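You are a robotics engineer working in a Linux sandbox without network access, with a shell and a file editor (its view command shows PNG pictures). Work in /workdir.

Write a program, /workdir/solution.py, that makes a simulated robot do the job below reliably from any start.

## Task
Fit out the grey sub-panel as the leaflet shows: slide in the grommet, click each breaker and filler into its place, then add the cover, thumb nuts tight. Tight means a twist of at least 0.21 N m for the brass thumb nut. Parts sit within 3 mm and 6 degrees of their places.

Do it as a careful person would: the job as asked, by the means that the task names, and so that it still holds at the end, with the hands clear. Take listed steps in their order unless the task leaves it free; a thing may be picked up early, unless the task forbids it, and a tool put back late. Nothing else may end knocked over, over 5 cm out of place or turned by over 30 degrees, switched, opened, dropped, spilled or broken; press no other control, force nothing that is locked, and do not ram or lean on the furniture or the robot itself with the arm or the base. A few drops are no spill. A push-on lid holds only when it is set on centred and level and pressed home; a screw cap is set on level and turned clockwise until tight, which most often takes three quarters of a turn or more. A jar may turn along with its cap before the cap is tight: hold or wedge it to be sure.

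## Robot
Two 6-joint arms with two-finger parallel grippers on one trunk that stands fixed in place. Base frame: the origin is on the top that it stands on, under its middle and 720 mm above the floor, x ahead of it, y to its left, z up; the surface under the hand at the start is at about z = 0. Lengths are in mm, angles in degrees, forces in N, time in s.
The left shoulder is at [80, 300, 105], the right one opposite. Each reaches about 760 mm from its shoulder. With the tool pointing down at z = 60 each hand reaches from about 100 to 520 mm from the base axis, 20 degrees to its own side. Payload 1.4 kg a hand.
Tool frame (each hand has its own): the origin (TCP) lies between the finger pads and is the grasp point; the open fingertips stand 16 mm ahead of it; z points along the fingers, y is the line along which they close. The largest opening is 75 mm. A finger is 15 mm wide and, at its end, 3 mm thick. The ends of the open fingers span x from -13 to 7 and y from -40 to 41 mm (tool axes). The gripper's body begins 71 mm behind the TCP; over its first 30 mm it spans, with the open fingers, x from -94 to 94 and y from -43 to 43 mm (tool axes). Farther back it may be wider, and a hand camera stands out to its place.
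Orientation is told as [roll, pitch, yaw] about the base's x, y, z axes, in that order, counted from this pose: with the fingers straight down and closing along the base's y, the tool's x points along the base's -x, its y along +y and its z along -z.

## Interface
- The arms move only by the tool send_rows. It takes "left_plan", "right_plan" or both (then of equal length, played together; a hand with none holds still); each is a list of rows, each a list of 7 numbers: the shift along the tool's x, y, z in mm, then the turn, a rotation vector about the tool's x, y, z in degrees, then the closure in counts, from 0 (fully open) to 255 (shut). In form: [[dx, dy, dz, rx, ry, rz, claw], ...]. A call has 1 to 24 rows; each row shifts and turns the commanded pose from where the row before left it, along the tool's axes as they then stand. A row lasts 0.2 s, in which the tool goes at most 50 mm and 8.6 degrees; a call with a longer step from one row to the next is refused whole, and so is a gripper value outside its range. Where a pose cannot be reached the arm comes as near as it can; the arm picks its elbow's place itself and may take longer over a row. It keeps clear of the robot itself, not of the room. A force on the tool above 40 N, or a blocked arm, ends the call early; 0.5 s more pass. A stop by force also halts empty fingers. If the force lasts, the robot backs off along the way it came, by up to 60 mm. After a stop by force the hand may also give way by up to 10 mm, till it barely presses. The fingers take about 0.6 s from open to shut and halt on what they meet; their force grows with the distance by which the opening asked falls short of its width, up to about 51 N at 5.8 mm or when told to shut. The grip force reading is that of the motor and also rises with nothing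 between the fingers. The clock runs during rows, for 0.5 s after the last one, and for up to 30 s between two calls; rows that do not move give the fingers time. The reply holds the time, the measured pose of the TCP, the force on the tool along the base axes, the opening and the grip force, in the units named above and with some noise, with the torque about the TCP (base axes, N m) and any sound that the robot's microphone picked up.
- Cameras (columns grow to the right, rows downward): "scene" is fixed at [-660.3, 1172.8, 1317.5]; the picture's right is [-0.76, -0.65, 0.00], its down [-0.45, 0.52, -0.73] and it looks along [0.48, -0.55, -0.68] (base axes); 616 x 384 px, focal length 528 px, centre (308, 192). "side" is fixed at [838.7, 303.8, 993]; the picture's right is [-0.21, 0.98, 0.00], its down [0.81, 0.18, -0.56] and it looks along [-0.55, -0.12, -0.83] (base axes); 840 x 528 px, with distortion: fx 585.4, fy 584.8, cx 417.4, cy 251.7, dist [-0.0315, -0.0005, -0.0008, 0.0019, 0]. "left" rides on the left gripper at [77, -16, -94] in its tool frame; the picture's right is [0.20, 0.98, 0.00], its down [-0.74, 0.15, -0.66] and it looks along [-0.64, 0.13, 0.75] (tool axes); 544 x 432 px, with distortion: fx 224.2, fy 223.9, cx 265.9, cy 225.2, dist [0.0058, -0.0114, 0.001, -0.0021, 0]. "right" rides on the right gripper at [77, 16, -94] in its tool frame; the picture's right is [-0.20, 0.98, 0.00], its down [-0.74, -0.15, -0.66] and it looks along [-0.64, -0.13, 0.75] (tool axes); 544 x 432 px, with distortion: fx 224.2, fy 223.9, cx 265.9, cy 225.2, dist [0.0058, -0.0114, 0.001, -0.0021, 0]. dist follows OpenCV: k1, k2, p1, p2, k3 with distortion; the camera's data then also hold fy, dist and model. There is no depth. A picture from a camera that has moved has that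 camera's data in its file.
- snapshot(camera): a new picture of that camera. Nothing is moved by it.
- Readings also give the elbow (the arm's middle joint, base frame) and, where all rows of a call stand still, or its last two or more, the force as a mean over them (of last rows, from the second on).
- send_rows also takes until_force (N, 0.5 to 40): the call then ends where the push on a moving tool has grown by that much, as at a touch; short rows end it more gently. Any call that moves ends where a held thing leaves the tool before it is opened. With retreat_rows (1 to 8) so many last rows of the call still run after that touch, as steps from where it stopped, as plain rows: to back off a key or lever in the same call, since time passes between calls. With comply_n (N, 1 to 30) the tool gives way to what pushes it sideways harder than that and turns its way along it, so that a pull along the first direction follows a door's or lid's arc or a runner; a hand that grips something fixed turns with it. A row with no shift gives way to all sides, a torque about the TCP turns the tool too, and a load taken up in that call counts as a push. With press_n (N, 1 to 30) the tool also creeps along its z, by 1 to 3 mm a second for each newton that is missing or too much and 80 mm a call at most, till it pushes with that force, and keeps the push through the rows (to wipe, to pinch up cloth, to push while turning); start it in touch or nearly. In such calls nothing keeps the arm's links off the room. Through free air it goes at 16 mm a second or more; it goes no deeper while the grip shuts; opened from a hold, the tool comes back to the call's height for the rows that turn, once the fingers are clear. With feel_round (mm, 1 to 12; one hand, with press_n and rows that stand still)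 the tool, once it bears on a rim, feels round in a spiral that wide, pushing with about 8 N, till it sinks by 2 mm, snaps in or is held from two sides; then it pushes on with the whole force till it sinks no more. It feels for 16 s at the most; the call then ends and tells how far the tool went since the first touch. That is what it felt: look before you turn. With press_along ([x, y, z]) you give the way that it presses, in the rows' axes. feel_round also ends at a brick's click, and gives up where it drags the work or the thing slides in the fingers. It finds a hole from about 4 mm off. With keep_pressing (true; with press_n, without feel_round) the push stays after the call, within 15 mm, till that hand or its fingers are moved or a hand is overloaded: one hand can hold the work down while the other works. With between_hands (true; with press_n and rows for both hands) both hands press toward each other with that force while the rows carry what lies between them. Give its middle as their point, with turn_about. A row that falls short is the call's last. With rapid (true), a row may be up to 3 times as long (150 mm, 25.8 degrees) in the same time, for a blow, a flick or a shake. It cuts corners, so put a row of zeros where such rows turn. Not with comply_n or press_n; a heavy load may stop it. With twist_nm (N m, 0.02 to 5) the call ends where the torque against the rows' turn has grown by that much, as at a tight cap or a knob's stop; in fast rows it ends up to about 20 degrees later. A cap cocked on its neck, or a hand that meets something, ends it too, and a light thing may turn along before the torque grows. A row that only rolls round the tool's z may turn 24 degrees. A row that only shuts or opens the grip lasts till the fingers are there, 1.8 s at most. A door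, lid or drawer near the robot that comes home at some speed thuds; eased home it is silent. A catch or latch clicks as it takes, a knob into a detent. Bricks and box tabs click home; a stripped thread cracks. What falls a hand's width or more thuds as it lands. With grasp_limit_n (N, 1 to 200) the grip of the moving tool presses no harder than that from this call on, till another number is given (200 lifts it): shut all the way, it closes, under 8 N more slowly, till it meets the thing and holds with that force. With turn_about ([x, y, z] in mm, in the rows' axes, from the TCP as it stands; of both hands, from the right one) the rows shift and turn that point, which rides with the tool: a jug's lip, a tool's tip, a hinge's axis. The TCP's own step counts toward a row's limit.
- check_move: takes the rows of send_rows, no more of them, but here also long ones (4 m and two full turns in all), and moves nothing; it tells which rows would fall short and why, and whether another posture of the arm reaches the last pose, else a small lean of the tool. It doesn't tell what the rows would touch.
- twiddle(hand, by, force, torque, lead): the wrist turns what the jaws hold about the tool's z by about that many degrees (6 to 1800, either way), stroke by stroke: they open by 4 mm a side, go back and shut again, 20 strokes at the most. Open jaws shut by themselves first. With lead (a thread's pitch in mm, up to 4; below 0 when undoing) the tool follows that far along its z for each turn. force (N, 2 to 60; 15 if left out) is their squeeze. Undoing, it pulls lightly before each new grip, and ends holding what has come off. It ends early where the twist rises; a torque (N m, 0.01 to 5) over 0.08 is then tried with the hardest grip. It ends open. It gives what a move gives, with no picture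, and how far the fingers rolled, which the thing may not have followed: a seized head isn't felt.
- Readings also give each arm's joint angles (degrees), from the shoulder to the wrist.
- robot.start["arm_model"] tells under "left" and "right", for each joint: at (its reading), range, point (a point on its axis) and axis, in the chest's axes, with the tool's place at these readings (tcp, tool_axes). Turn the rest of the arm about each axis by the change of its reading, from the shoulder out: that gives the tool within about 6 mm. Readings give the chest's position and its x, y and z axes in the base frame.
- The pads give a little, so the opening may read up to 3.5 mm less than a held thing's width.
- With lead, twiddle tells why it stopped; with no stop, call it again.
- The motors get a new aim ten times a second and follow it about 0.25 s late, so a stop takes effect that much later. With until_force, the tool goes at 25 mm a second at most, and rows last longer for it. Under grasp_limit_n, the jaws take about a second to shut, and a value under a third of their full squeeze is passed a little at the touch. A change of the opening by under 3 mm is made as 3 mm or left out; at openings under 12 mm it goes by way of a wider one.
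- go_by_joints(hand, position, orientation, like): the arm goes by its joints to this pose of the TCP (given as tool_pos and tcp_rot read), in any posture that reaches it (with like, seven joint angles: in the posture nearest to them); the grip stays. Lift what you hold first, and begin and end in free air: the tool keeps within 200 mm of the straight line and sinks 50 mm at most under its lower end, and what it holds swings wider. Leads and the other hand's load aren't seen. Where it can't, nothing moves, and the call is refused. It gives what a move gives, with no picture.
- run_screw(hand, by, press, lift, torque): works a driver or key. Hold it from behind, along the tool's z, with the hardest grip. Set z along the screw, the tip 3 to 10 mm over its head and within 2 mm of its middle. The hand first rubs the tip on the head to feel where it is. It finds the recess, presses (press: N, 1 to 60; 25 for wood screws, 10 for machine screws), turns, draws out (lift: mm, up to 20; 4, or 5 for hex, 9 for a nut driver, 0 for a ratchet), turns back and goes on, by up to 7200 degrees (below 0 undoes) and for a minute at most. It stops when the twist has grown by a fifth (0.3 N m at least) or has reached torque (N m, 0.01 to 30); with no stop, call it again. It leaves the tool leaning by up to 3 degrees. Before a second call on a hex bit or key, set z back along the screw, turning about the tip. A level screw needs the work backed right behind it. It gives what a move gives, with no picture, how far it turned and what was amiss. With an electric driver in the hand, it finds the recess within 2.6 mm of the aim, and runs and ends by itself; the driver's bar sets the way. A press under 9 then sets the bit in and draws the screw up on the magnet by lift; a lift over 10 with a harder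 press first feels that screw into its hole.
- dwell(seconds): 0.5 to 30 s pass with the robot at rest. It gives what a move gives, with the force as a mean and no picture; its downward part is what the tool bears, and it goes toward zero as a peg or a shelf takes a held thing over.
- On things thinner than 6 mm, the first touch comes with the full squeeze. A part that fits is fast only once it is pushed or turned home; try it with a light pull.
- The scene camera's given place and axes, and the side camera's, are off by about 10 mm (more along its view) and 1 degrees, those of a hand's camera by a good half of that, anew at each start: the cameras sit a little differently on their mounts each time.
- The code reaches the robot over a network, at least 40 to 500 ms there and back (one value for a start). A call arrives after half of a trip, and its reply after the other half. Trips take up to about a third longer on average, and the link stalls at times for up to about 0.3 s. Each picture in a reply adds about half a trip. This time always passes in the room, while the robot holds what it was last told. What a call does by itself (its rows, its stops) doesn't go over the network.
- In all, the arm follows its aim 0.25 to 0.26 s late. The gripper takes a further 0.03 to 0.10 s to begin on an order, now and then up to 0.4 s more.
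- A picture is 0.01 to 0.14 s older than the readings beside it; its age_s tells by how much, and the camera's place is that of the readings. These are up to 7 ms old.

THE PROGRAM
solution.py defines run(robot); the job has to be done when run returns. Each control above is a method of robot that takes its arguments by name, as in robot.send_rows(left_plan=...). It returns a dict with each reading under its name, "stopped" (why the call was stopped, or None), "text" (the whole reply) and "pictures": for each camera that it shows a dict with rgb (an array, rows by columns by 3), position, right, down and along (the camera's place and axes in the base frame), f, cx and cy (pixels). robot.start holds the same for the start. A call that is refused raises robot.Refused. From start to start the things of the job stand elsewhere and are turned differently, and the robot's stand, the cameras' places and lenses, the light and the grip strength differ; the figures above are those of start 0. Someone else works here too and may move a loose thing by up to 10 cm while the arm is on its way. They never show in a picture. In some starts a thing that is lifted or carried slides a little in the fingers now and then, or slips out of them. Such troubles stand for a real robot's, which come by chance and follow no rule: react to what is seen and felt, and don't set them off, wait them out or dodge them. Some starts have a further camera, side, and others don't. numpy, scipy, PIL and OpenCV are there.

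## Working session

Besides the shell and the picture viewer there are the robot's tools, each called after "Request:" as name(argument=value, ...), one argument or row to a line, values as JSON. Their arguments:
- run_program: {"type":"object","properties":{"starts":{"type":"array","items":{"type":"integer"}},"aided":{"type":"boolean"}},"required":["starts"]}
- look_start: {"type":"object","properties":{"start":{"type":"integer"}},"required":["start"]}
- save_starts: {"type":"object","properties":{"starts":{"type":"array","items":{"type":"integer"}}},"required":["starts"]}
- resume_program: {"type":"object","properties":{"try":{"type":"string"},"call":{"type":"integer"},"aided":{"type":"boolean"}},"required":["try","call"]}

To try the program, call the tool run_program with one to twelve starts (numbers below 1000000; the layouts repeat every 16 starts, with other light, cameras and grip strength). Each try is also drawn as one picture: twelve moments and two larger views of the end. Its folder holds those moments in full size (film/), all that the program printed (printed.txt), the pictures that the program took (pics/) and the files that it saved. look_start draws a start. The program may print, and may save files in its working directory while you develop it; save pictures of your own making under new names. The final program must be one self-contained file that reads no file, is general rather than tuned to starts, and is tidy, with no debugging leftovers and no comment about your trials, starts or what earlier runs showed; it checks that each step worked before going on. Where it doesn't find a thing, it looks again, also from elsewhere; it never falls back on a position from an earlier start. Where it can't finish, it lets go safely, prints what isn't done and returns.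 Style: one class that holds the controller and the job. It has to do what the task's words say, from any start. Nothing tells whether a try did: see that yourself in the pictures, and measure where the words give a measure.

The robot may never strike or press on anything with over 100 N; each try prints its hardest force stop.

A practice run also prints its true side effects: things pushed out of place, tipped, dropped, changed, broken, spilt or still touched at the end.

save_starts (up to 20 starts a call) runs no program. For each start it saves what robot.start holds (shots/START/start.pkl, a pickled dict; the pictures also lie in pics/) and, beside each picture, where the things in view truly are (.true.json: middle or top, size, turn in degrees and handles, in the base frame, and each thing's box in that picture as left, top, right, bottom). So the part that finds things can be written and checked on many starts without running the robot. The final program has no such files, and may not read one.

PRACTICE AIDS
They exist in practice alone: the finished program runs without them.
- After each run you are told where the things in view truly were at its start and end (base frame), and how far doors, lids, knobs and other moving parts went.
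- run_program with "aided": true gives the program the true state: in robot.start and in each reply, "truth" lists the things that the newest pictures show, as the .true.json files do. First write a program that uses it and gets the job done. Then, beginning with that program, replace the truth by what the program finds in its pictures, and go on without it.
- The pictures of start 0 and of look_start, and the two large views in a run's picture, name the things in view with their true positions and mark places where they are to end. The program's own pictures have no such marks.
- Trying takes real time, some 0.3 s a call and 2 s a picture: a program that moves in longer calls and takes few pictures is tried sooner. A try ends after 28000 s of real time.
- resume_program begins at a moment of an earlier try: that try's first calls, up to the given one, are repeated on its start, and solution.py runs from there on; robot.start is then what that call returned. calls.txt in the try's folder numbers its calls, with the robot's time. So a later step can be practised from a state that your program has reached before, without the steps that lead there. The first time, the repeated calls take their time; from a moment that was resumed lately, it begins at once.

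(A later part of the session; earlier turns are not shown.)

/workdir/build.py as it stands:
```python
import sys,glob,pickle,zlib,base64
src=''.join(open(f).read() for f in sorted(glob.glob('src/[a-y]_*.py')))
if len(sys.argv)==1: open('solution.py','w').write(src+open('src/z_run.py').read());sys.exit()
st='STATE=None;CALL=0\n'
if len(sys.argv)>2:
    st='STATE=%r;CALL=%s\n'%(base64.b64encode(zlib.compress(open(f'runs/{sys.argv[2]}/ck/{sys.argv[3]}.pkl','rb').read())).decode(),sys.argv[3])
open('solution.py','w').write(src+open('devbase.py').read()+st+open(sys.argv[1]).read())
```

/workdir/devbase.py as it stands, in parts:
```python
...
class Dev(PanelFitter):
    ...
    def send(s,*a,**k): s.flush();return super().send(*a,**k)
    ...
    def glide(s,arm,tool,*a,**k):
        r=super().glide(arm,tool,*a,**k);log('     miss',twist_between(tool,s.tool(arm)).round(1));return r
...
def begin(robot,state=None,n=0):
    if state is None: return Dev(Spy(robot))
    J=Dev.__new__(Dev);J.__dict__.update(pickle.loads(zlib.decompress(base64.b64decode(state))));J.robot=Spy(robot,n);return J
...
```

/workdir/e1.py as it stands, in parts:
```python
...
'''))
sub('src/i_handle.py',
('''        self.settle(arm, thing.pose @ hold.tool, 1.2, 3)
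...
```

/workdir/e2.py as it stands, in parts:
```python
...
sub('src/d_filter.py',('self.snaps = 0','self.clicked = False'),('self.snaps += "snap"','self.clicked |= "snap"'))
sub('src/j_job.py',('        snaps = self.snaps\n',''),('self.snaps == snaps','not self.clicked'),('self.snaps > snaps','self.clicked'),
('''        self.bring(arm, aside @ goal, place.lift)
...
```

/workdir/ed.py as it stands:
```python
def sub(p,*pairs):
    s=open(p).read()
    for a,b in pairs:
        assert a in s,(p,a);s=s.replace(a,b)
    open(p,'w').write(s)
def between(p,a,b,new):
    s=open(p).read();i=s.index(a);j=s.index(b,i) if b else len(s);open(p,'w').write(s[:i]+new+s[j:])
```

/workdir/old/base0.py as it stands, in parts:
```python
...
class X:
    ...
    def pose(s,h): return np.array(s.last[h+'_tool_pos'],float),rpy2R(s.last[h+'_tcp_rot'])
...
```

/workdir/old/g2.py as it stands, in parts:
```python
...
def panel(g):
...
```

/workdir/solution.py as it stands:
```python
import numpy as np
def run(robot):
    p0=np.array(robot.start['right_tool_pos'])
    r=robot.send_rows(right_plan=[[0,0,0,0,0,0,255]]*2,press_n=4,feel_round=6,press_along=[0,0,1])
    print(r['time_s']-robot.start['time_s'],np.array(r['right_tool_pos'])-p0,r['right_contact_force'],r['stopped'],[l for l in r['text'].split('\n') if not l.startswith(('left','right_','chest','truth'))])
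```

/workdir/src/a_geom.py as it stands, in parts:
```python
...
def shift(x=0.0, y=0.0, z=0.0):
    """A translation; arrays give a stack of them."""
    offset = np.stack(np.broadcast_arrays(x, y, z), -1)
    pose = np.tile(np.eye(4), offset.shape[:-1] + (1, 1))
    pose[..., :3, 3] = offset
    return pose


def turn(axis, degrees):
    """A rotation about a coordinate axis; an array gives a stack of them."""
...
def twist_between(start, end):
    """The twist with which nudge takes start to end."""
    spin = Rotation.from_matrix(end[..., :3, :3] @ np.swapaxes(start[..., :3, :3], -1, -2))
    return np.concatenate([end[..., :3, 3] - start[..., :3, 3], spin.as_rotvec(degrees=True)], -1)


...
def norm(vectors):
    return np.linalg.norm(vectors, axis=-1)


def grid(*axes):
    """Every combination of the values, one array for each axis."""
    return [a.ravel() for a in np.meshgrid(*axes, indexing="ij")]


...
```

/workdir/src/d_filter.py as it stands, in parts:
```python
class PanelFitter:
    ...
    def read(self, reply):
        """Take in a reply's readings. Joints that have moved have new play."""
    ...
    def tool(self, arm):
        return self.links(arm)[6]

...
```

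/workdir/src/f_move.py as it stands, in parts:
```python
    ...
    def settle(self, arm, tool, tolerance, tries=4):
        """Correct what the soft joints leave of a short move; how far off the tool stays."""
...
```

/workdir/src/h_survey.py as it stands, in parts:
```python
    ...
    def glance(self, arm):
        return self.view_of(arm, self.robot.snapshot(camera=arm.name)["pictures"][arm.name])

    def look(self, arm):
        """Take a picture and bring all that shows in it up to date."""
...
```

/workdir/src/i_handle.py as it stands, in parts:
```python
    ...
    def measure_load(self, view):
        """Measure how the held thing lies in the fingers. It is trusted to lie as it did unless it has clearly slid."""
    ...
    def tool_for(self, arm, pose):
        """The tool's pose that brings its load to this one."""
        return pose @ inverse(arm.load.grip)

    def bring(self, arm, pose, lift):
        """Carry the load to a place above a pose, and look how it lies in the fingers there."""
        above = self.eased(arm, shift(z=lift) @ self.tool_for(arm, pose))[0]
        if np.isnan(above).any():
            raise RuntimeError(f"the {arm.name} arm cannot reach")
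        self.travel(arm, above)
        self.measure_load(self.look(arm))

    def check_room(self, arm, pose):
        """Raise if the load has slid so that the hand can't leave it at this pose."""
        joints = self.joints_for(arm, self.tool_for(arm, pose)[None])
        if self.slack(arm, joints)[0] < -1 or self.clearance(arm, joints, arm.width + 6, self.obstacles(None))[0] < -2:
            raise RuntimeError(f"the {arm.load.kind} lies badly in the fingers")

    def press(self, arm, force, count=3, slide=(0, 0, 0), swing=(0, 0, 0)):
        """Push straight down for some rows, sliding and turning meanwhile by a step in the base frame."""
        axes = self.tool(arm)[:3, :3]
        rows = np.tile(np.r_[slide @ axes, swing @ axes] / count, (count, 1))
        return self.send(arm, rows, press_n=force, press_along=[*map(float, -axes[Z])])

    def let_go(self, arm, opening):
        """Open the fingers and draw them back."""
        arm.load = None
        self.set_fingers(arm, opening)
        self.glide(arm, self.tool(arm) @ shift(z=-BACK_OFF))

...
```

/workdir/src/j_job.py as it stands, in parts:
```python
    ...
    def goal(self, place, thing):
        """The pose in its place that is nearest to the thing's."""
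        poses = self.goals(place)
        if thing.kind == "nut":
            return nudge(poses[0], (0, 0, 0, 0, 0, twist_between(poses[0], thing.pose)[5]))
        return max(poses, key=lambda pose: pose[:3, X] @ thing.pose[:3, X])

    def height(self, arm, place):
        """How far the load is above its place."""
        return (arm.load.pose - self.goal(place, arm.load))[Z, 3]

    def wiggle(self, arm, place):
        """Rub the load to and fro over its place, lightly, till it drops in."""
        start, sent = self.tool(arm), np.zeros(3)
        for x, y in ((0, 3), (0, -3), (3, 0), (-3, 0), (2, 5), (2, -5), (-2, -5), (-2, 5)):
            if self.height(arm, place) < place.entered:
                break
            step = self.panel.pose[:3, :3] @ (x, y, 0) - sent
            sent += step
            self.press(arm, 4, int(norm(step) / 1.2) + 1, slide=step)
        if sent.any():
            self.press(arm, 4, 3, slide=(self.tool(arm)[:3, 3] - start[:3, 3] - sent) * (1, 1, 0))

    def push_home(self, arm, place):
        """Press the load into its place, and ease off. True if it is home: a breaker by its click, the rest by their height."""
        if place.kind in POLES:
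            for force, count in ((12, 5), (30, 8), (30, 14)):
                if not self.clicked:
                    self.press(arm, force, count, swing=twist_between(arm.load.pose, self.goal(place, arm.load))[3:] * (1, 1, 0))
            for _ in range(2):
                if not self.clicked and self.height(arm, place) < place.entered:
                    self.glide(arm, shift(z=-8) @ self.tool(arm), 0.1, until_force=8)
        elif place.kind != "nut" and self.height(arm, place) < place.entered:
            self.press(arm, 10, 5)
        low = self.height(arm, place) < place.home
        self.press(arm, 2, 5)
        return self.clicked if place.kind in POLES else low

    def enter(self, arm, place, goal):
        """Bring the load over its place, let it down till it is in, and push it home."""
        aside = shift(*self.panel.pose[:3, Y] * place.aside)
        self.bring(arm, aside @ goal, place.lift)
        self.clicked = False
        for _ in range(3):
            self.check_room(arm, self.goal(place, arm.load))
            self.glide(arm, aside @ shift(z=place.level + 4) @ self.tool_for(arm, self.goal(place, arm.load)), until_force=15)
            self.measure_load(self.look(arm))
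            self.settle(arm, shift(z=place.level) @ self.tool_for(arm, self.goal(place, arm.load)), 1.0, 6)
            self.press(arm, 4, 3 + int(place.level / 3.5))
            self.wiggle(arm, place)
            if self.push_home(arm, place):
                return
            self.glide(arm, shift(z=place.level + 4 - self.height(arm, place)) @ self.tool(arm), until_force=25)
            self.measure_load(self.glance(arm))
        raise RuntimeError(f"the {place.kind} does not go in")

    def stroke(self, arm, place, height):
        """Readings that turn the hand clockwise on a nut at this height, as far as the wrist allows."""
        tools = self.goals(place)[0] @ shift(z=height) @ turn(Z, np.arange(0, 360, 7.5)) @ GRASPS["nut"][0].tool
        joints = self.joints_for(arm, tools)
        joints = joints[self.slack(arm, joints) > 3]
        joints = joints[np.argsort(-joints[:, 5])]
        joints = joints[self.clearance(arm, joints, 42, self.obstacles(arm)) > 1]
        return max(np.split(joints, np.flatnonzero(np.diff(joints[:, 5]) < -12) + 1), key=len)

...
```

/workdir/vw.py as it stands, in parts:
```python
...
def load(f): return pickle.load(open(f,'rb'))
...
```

Request:
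resume_program(
  try="020_start5",
  call=831,
  aided=true,
)

```text
start 5: the program ran to its end; ended at 1466 s after 21 calls; force stops 0; side effects: sp nut1 is still touched; picture: runs/022_start5/film.png
truly, at the start (base frame, mm): black cable grommet middle [299.0, 269.0, 17.0], turned -88.0 degrees; grey panel cover middle [327.0, 62.0, 13.0], turned 2.0 degrees; green double breaker middle [337.0, -738.0, 25.0], turned 72.0 degrees; yellow single breaker middle [388.0, -548.0, 12.0], turned -89.0 degrees; blue single breaker middle [42.0, -512.0, 12.0], turned -136.0 degrees; yellow single breaker middle [218.0, -535.0, 12.0], turned -130.0 degrees; white blank filler middle [393.0, -432.0, 12.0], turned 103.0 degrees; blue single breaker middle [200.0, -768.0, 12.0], turned 130.0 degrees; white blank filler middle [194.0, -631.0, 12.0], turned -95.0 degrees; yellow single breaker middle [327.0, -645.0, 12.0], turned 150.0 degrees; blue single breaker middle [168.0, -404.0, 12.0], turned 5.0 degrees; red double breaker middle [517.0, -550.0, 25.0], turned -38.0 degrees; brass thumb nut middle [104.0, -76.0, 9.0], turned -25.0 degrees; brass thumb nut middle [463.0, 238.0, 9.0], turned -66.0 degrees; leaflet middle [620.0, -271.0, 133.0], turned -89.0 degrees
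truly, at the end (base frame, mm): black cable grommet middle [188.0, -260.0, 39.0], turned -90.0 degrees; grey panel cover middle [295.0, -261.0, 69.0], turned 90.0 degrees; green double breaker middle [340.0, -209.0, 45.0], turned 90.0 degrees; yellow single breaker middle [250.0, -247.0, 45.0], turned 90.0 degrees; blue single breaker middle [250.0, -272.0, 45.0], turned 90.0 degrees; yellow single breaker middle [340.0, -247.0, 45.0], turned 90.0 degrees; white blank filler middle [250.0, -221.0, 41.0], turned 90.0 degrees; blue single breaker middle [250.0, -196.0, 45.0], turned -90.0 degrees; white blank filler middle [340.0, -324.0, 42.0], turned 90.0 degrees; yellow single breaker middle [340.0, -298.0, 45.0], turned 90.0 degrees; blue single breaker middle [340.0, -273.0, 45.0], turned 90.0 degrees; red double breaker middle [250.0, -310.0, 45.0], turned 90.0 degrees; brass thumb nut middle [295.0, -157.0, 68.0], turned -10.0 degrees; brass thumb nut middle [296.0, -363.0, 86.0], turned 131.0 degrees; leaflet middle [620.0, -271.0, 133.0], turned -89.0 degrees
([{'centre': [295.0, -261.0, 69.0], 'tilt': 0}, {'centre': [295.0, -157.0, 68.0], 'tilt': 0}, {'centre': [296.0, -364.0, 86.0], 'tilt': 3}], dict_keys(['name', 'centre', 'size', 'yaw', 'tilt', 'foot_top_z']))
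[0.1 0.1 0. ] [ 0.2  0.8 -0.1] [-0.4 -0.6 -0.1] [-0.4 -1.  -0.3] [ 0.3  0.4 -0.3] [ 0.2  0.9 -0.2] [-0.7 -0.2  0.1] [-0.4 -1.1 -0.4] [ 0.3  0.5 -0.5] [ 0.1  1.1 -0.2] [-0.9 -0.6 -0.3] [-0.5 -1.2 -0.5] [ 0.3  0.4 -0.1] [ 0.1  2.2 -0.2] [-1.   0.2 -0.1] [-0.7 -0.6 -0.1] [ 0.6  1.3 -0.5] [{'centre': [295.0, -261.0, 69.0], 'tilt': 0}, {'centre': [295.0, -157.0, 68.0], 'tilt': 0}, {'centre': [296.0, -363.0, 86.0], 'tilt': 3}]
```

```bash
cd /workdir; cat > x6.py <<'E'
def run(robot):
    J=begin(robot,STATE,831);J.read(robot.start);arm=J.arms[0];arm.claw=255;place=PLACES[13]
    G=J.goal(place,arm.load)
    for x in (0,-1.5,1.5,-3):
      for y in (0,1.5,-1.5,3):
        t=J.robot.t;n=J.robot.n
        J.settle(arm,shift(x,y,22)@J.tool_for(arm,G),1.0,6);a=twist_between(G,arm.load.pose)
        J.press(arm,3,6);b=twist_between(G,arm.load.pose);print(a[:2].round(1),b[:3].round(1),J.robot.n-n,end='; ')
        if b[2]<15:
            J.press(arm,1,4)
            for _ in range(5):
                if J.height(arm,place)<20: J.glide(arm,shift(z=10)@J.tool(arm))
E
python3 build.py x6.py 020_start5 860
```

```text
(no output)
```

Request:
resume_program(
  try="020_start5",
  call=831,
  aided=true,
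)

```text
start 5: the program ran to its end; ended at 1537 s after 83 calls; force stops 0; side effects: sp nut1 is still touched; picture: runs/023_start5/film.png
truly, at the start (base frame, mm): black cable grommet middle [299.0, 269.0, 17.0], turned -88.0 degrees; grey panel cover middle [327.0, 62.0, 13.0], turned 2.0 degrees; green double breaker middle [337.0, -738.0, 25.0], turned 72.0 degrees; yellow single breaker middle [388.0, -548.0, 12.0], turned -89.0 degrees; blue single breaker middle [42.0, -512.0, 12.0], turned -136.0 degrees; yellow single breaker middle [218.0, -535.0, 12.0], turned -130.0 degrees; white blank filler middle [393.0, -432.0, 12.0], turned 103.0 degrees; blue single breaker middle [200.0, -768.0, 12.0], turned 130.0 degrees; white blank filler middle [194.0, -631.0, 12.0], turned -95.0 degrees; yellow single breaker middle [327.0, -645.0, 12.0], turned 150.0 degrees; blue single breaker middle [168.0, -404.0, 12.0], turned 5.0 degrees; red double breaker middle [517.0, -550.0, 25.0], turned -38.0 degrees; brass thumb nut middle [104.0, -76.0, 9.0], turned -25.0 degrees; brass thumb nut middle [463.0, 238.0, 9.0], turned -66.0 degrees; leaflet middle [620.0, -271.0, 133.0], turned -89.0 degrees
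truly, at the end (base frame, mm): black cable grommet middle [188.0, -260.0, 39.0], turned -90.0 degrees; grey panel cover middle [295.0, -261.0, 69.0], turned 90.0 degrees; green double breaker middle [340.0, -209.0, 45.0], turned 90.0 degrees; yellow single breaker middle [250.0, -247.0, 45.0], turned 90.0 degrees; blue single breaker middle [250.0, -272.0, 45.0], turned 90.0 degrees; yellow single breaker middle [340.0, -247.0, 45.0], turned 90.0 degrees; white blank filler middle [250.0, -221.0, 41.0], turned 90.0 degrees; blue single breaker middle [250.0, -196.0, 45.0], turned -90.0 degrees; white blank filler middle [340.0, -324.0, 42.0], turned 90.0 degrees; yellow single breaker middle [340.0, -298.0, 45.0], turned 90.0 degrees; blue single breaker middle [340.0, -273.0, 45.0], turned 90.0 degrees; red double breaker middle [250.0, -310.0, 45.0], turned 90.0 degrees; brass thumb nut middle [295.0, -157.0, 68.0], turned -10.0 degrees; brass thumb nut middle [294.0, -361.0, 86.0], turned 132.0 degrees; leaflet middle [620.0, -271.0, 133.0], turned -89.0 degrees
[0.1 0.3] [ 1.1 -0.  19.9] 5; [0.1 1.9] [ 1.2  1.3 19.6] 5; [-0.1 -1.4] [ 1.1 -1.7 19.7] 5; [0.2 3.6] [ 1.8  2.7 19.7] 5; [-1.7 -0.6] [-1.  -1.2 19.8] 4; [-1.4  2.1] [-0.6  1.2 14.6] 4; [-1.5 -1.9] [-0.9 -1.9 19.7] 3; [-1.5  2.8] [-0.4  3.4 19.5] 5; [ 1.6 -0.3] [ 2.5 -0.7 19.9] 5; [1.1 2.2] [ 1.8  2.  19.6] 5; [-0.2 -1.7] [ 1.  -1.4 19.8] 7; [1.9 3.4] [ 2.8  2.9 19.9] 5; [-3.  -0.3] [-2.9 -0.3 19.4] 5; [-2.5  1. ] [-3.4  1.4 19.2] 7; [-3.1 -1.1] [-3.2 -1.3 19.5] 6; [-3.3  3.3] [-1.9  2.7 19.3] 4;
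```

```bash
cd /workdir; cat > e6.py <<'E'
from ed import *
between('src/i_handle.py','    def press(','    def let_go(','''    def press(self, arm, force, count, steps=0):
        """Push straight down for some rows, which shift and turn by the steps along the base's axes."""
        axes = self.tool(arm)[:3, :3]
        rows = (np.zeros((count, 6)) + steps) @ np.kron(np.eye(2), axes)
        return self.send(arm, rows, press_n=force, press_along=[*map(float, -axes[Z])])

''')
between('src/j_job.py','    def wiggle(','    def push_home(','''    def rub(self, arm):
        """Rub the load round on its place, lightly; the soft arm makes little of the circle that it is sent."""
        circle = 6 * turn(Z, np.arange(0, 361, 30))[:, :3, X]
        steps = np.diff(circle, axis=0, prepend=0, append=0)
        self.press(arm, 3, len(steps), np.pad(steps, ((0, 0), (0, 3))))

''')
sub('src/j_job.py',('''                    self.press(arm, force, count, swing=twist_between(arm.load.pose, self.goal(place, arm.load))[3:] * (1, 1, 0))
''','''                    upright = twist_between(arm.load.pose, self.goal(place, arm.load)) * (0, 0, 0, 1, 1, 0)
                    self.press(arm, force, count, upright / count)
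'''))
between('src/j_job.py','    def enter(','    def stroke(','''    def enter(self, arm, place, goal):
        """Bring the load over its place and let it down, each time at the likeliest spot not yet tried, till it is home."""
        aside = shift(*self.panel.pose[:3, Y] * place.aside)
        self.bring(arm, aside @ goal, place.lift)
        self.clicked = False
        spots = np.transpose(grid(np.arange(-4, 4.1, 0.5), np.arange(-4, 4.1, 0.5)))
        odds, drift = np.exp(-(norm(spots) / 2.5) ** 2), np.zeros(2)
        for _ in range(5 if place.kind in POLES else 12):
            self.check_room(arm, self.goal(place, arm.load))
            self.glide(arm, aside @ shift(z=place.level + 4) @ self.tool_for(arm, self.goal(place, arm.load)), until_force=15)
            self.measure_load(self.look(arm))
            aim, goal = spots[odds.argmax()] - drift, self.goal(place, arm.load)
            self.settle(arm, shift(*aim, place.level) @ self.tool_for(arm, goal), 1.0, 6)
            self.press(arm, 4, 3 + int(place.level / 3.5))
            landed = twist_between(goal, arm.load.pose)[:2]
            if self.height(arm, place) > place.entered:
                self.rub(arm)
            if self.push_home(arm, place):
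                return
            odds *= 1 - 0.9 * np.exp(-(norm(spots - landed) / 1.3) ** 2)
            drift = (drift + np.clip(landed - aim, -1.5, 1.5)) / 2
            self.glide(arm, shift(z=place.level + 8 - self.height(arm, place)) @ self.tool(arm), until_force=25)
            self.measure_load(self.glance(arm))
        raise RuntimeError(f"the {place.kind} does not go in")

''')
E
python3 e6.py; cat > x6.py <<'E'
def run(robot):
    J=begin(robot,STATE,831);J.read(robot.start);arm=J.arms[0];arm.claw=255;place=PLACES[13]
    J.glide(arm,shift(z=25)@J.tool(arm));J.enter(arm,place,J.goal(place,arm.load));print(J.robot.n,J.height(arm,place))
E
python3 build.py x6.py 020_start5 860
```

```text
(no output)
```

Request:
resume_program(
  try="020_start5",
  call=831,
  aided=true,
)

```text
start 5: the program ran to its end; ended at 1477 s after 28 calls; force stops 0; side effects: sp nut1 is still touched; picture: runs/024_start5/film.png
truly, at the start (base frame, mm): black cable grommet middle [299.0, 269.0, 17.0], turned -88.0 degrees; grey panel cover middle [327.0, 62.0, 13.0], turned 2.0 degrees; green double breaker middle [337.0, -738.0, 25.0], turned 72.0 degrees; yellow single breaker middle [388.0, -548.0, 12.0], turned -89.0 degrees; blue single breaker middle [42.0, -512.0, 12.0], turned -136.0 degrees; yellow single breaker middle [218.0, -535.0, 12.0], turned -130.0 degrees; white blank filler middle [393.0, -432.0, 12.0], turned 103.0 degrees; blue single breaker middle [200.0, -768.0, 12.0], turned 130.0 degrees; white blank filler middle [194.0, -631.0, 12.0], turned -95.0 degrees; yellow single breaker middle [327.0, -645.0, 12.0], turned 150.0 degrees; blue single breaker middle [168.0, -404.0, 12.0], turned 5.0 degrees; red double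 breaker middle [517.0, -550.0, 25.0], turned -38.0 degrees; brass thumb nut middle [104.0, -76.0, 9.0], turned -25.0 degrees; brass thumb nut middle [463.0, 238.0, 9.0], turned -66.0 degrees; leaflet middle [620.0, -271.0, 133.0], turned -89.0 degrees
truly, at the end (base frame, mm): black cable grommet middle [188.0, -260.0, 39.0], turned -90.0 degrees; grey panel cover middle [295.0, -261.0, 69.0], turned 90.0 degrees; green double breaker middle [340.0, -209.0, 45.0], turned 90.0 degrees; yellow single breaker middle [250.0, -247.0, 45.0], turned 90.0 degrees; blue single breaker middle [250.0, -272.0, 45.0], turned 90.0 degrees; yellow single breaker middle [340.0, -247.0, 45.0], turned 90.0 degrees; white blank filler middle [250.0, -221.0, 41.0], turned 90.0 degrees; blue single breaker middle [250.0, -196.0, 45.0], turned -90.0 degrees; white blank filler middle [340.0, -324.0, 42.0], turned 90.0 degrees; yellow single breaker middle [340.0, -298.0, 45.0], turned 90.0 degrees; blue single breaker middle [340.0, -273.0, 45.0], turned 90.0 degrees; red double breaker middle [250.0, -310.0, 45.0], turned 90.0 degrees; brass thumb nut middle [295.0, -157.0, 68.0], turned -10.0 degrees; brass thumb nut middle [295.0, -363.0, 74.0], turned 132.0 degrees; leaflet middle [620.0, -271.0, 133.0], turned -89.0 degrees
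859 7.138987753230047
```

```bash
cd /workdir; ls; wc -l src/*; cat build.py; cat x4.py; cat devbase.py
```

```text
bases.pkl
build.py
cal0.pkl
cal1.pkl
cal10.pkl
cal11.pkl
cal12.pkl
cal2.pkl
cal5.pkl
cal6.pkl
cal9.pkl
ck
colours.pkl
dat.py
dev.py
devbase.py
e1.py
e2.py
e3.py
e4.py
e5.py
e6.py
ed.py
gather.py
lg.py
lk
log.txt
meas.pkl
mos.py
o1.txt
o2.txt
old
ov
ovs.py
pics
pix.npy
pix2.npy
runs
shots
solution.py
src
start0
t1.py
t10.py
t11.py
t12.py
t13.py
t14.py
t15.py
t16.py
t17.py
t17b.py
t18.py
t19.py
t2.py
t20.py
t21.py
t22.py
t23.py
t24.py
t25.py
t26.py
t27.py
t28.py
t29.py
t3.py
t30.py
t31.py
t32.py
t33.py
t34.py
t35.py
t36.py
t37.py
t38.py
t39.py
t4.py
t40.py
t41.py
t42.py
t43.py
t44.py
t5.py
t6.py
t7.py
t8.py
t9.py
truth.py
v
vw.py
x1.py
x2.py
x3.py
x4.py
x5.py
x6.py
zm.py
zz.py
  118 src/a_geom.py
  311 src/b_shapes.py
  224 src/c_sight.py
  161 src/d_filter.py
  211 src/e_look.py
  147 src/f_move.py
  140 src/g_plan.py
  108 src/h_survey.py
  133 src/i_handle.py
  188 src/j_job.py
 1741 total
import sys,glob,pickle,zlib,base64
src=''.join(open(f).read() for f in sorted(glob.glob('src/[a-y]_*.py')))
if len(sys.argv)==1: open('solution.py','w').write(src+open('src/z_run.py').read());sys.exit()
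st='STATE=None;CALL=0\n'
if len(sys.argv)>2:
    st='STATE=%r;CALL=%s\n'%(base64.b64encode(zlib.compress(open(f'runs/{sys.argv[2]}/ck/{sys.argv[3]}.pkl','rb').read())).decode(),sys.argv[3])
open('solution.py','w').write(src+open('devbase.py').read()+st+open(sys.argv[1]).read())
def run(robot):
    J=begin(robot,STATE,CALL)
    try:
        if not STATE: J.work()
        else:
            if any(a.load for a in J.arms) or TIDY: J.tidy_hands()
            for place in PLACES[J.done:]: J.fill(place)
            for arm in J.arms: J.park(arm)
    except Exception: J.flush();log(traceback.format_exc());print('FAILED',end=' ')
    print('done',J.done,'calls',J.robot.n,'cpu %.0f'%time.process_time())
TIDY=False


# ---- development only
import pickle,time,os,base64,zlib,traceback
np.set_printoptions(precision=2,suppress=True,linewidth=200)
LOG=open('log.txt','w')
for d in('ck','lk','ov'): os.makedirs(d,exist_ok=True)
def log(*a): print(*a,file=LOG,flush=True)
class Spy:
    def __init__(s,r,n=0): s.r=r;s.n=n;s.start=r.start;s.last=None;s.truth=None;s.Refused=r.Refused;s.t=0
    def __getattr__(s,name):
        f=getattr(s.r,name)
        def g(**k):
            s.n+=1;rep=f(**k);s.last=rep;s.t=rep.get('time_s',s.t)
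            if name=='check_move': log('  #%d check'%s.n,'no clear posture' not in rep['text'])
            elif name!='snapshot':
                h='left' if 'left_plan' in k or k.get('hand')=='left' else 'right';o={a:b for a,b in k.items() if 'plan' not in a and a!='press_along'}
                extra=[l for l in rep['text'].split('\n') if not l.startswith(('left_','right_','time_s','chest','truth','stops so','left joints','right joints'))]
                log('  #%d %s %s %s t%.0f F%s M%s w%.1f'%(s.n,h[0],len(k.get(h+'_plan',[])),o or '',rep['time_s'],rep[h+'_contact_force'],rep[h+'_moment'],rep[h+'_grip_width']),' '.join(extra)[:300])
            return rep
        return g
def pose6(T): return np.r_[T[:3,3],Rotation.from_matrix(T[:3,:3]).as_euler('xyz',degrees=True)].round()
MAXERR=5
SKIP=('robot','view')
class Dev(PanelFitter):
    view=None
    def blob(s): return pickle.dumps({k:v for k,v in s.__dict__.items() if k not in SKIP})
    def checkpoint(s,name):
        open('ck/%d.pkl'%s.robot.n,'wb').write(s.blob());log('CK',s.robot.n,name,'t%.0f cpu %.0f'%(s.robot.t,time.process_time()))
    def fit(s,view,thing,*a,**k):
        f=super().fit(view,thing,*a,**k)
        if f and hasattr(thing,'number'): view.dots[thing.number]=(edge_pixels(view,f.edges,f.pose)[1],f.agrees)
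        view.last=f;return f
    def track(s,view,thing):
        p=thing.pose;view.last=None;r=super().track(view,thing);f=view.last
        if r is not None and f: view.notes.append('%s%d:%.2f/%.1f%s'%(thing.kind[:3],thing.number,f.share,norm((f.pose-p)[:3,3]),'' if r else '!'))
        return r
    def flush(s):
        view,s.view=s.view,None
        if not view: return
        im=cv2.resize((255*np.clip(view.rgb[:340,:,::-1],0,1)**.8).astype(np.uint8),None,fx=1.5,fy=1.5,interpolation=cv2.INTER_CUBIC)
        for u,ok in view.dots.values():
            for p,w in zip(u,ok): cv2.circle(im,tuple((((p+.5)*1.5-.5)*16).astype(int).tolist()),12,(0,255,0) if w else (0,0,255),-1,cv2.LINE_AA,4)
        cv2.putText(im,str(view.n),(2,im.shape[0]-6),0,.8,(0,255,255),2);cv2.imwrite('ov/%d.jpg'%view.n,im)
        log('  #%d look %s'%(view.n,view.arm.name[0]),' '.join(view.notes))
    def send(s,*a,**k): s.flush();return super().send(*a,**k)
    def glance(s,arm):
        s.flush();pre=s.blob();v=s.view=super().glance(arm);v.n=s.robot.n;v.dots={};v.notes=[]
        open('lk/%d.pkl'%v.n,'wb').write(zlib.compress(pickle.dumps((pre,arm.name,v.lens,s.robot.last.get('truth'))),1));return v
    def measure_load(s,view):
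        g=view.arm.load.grip;t=view.arm.load;f=PanelFitter.fit(s,view,t,t.pose,t.pose,np.eye(6)*1e-4,3);r=super().measure_load(view);w=twist_between(g,t.grip)
        view.notes.append('LOAD %s %.2f>%.2f %s'%(r,f.share if f else 0,view.last.share if view.last else 0,w[[0,2,4]].round(1)));return r
    def take(s,m):
        s.flush();log('TAKE %s%d %s tilt %d w %d at %s -> %s last %s cost %.0f'%(m.thing.kind,m.thing.number,m.arm.name,m.hold.tilt,m.hold.width,pose6(m.thing.pose),pose6(m.pose),m.last,m.cost));return super().take(m)
    def shove(s,m):
        s.flush();log('SHOVE %s%d %s at %s -> %s room %.1f'%(m.thing.kind,m.thing.number,m.arm.name,pose6(m.thing.pose),pose6(m.pose),m.room));return super().shove(m)
    def glide(s,arm,tool,*a,**k):
        r=super().glide(arm,tool,*a,**k);log('     miss',twist_between(tool,s.tool(arm)).round(1));return r
    def advance(s,place):
        s.flush();s.checkpoint('advance %d %s missing %s'%(s.done,place.kind,s.missing()))
        try: return super().advance(place)
        except RuntimeError as e:
            s.flush();log('ERR',e);print(s.robot.n,e,end='; ');s.robot.errors=s.robot.__dict__.get('errors',0)+1
            if s.robot.errors>MAXERR: raise KeyError('too many')
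            raise
    def tidy_hands(s):
        s.flush();s.checkpoint('tidy')
        try: return super().tidy_hands()
        except RuntimeError as e: s.flush();log('ERR',e);print(s.robot.n,'tidy:',e,end='; ');raise
    def screw_down(s,arm,place):
        r=super().screw_down(arm,place);log('SCREWED',r);return r
    def check_place(s,view,thing,pose):
        t=Record(kind=thing.kind,shape=thing.shape,pose=pose,number=0);f=s.fit(view,t,pose,pose,np.diag(np.square([3,3,4,3,3,3])));m,cap=s.colours_of(view,t,pose)
        view.notes.append('PLACED %s %s match %.2f'%(thing.kind,f and ('%.2f'%f.share,twist_between(pose,f.pose).round(1)),m));return super().check_place(view,thing,pose)
def begin(robot,state=None,n=0):
    if state is None: return Dev(Spy(robot))
    J=Dev.__new__(Dev);J.__dict__.update(pickle.loads(zlib.decompress(base64.b64decode(state))));J.robot=Spy(robot,n);return J
def _wrap(name):
    f=getattr(PanelFitter,name)
    def g(s,arm,*a,**k):
        r=f(s,arm,*a,**k)
        if arm.load and arm.load.kind==PLACES[s.done].kind:
            w=twist_between(s.goal(PLACES[s.done],arm.load),arm.load.pose)
            if abs(w[:2]).max()<20: log('     == '+name,w.round(1))
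        return r
    setattr(Dev,name,g)
for _n in('settle','press'): _wrap(_n)
```

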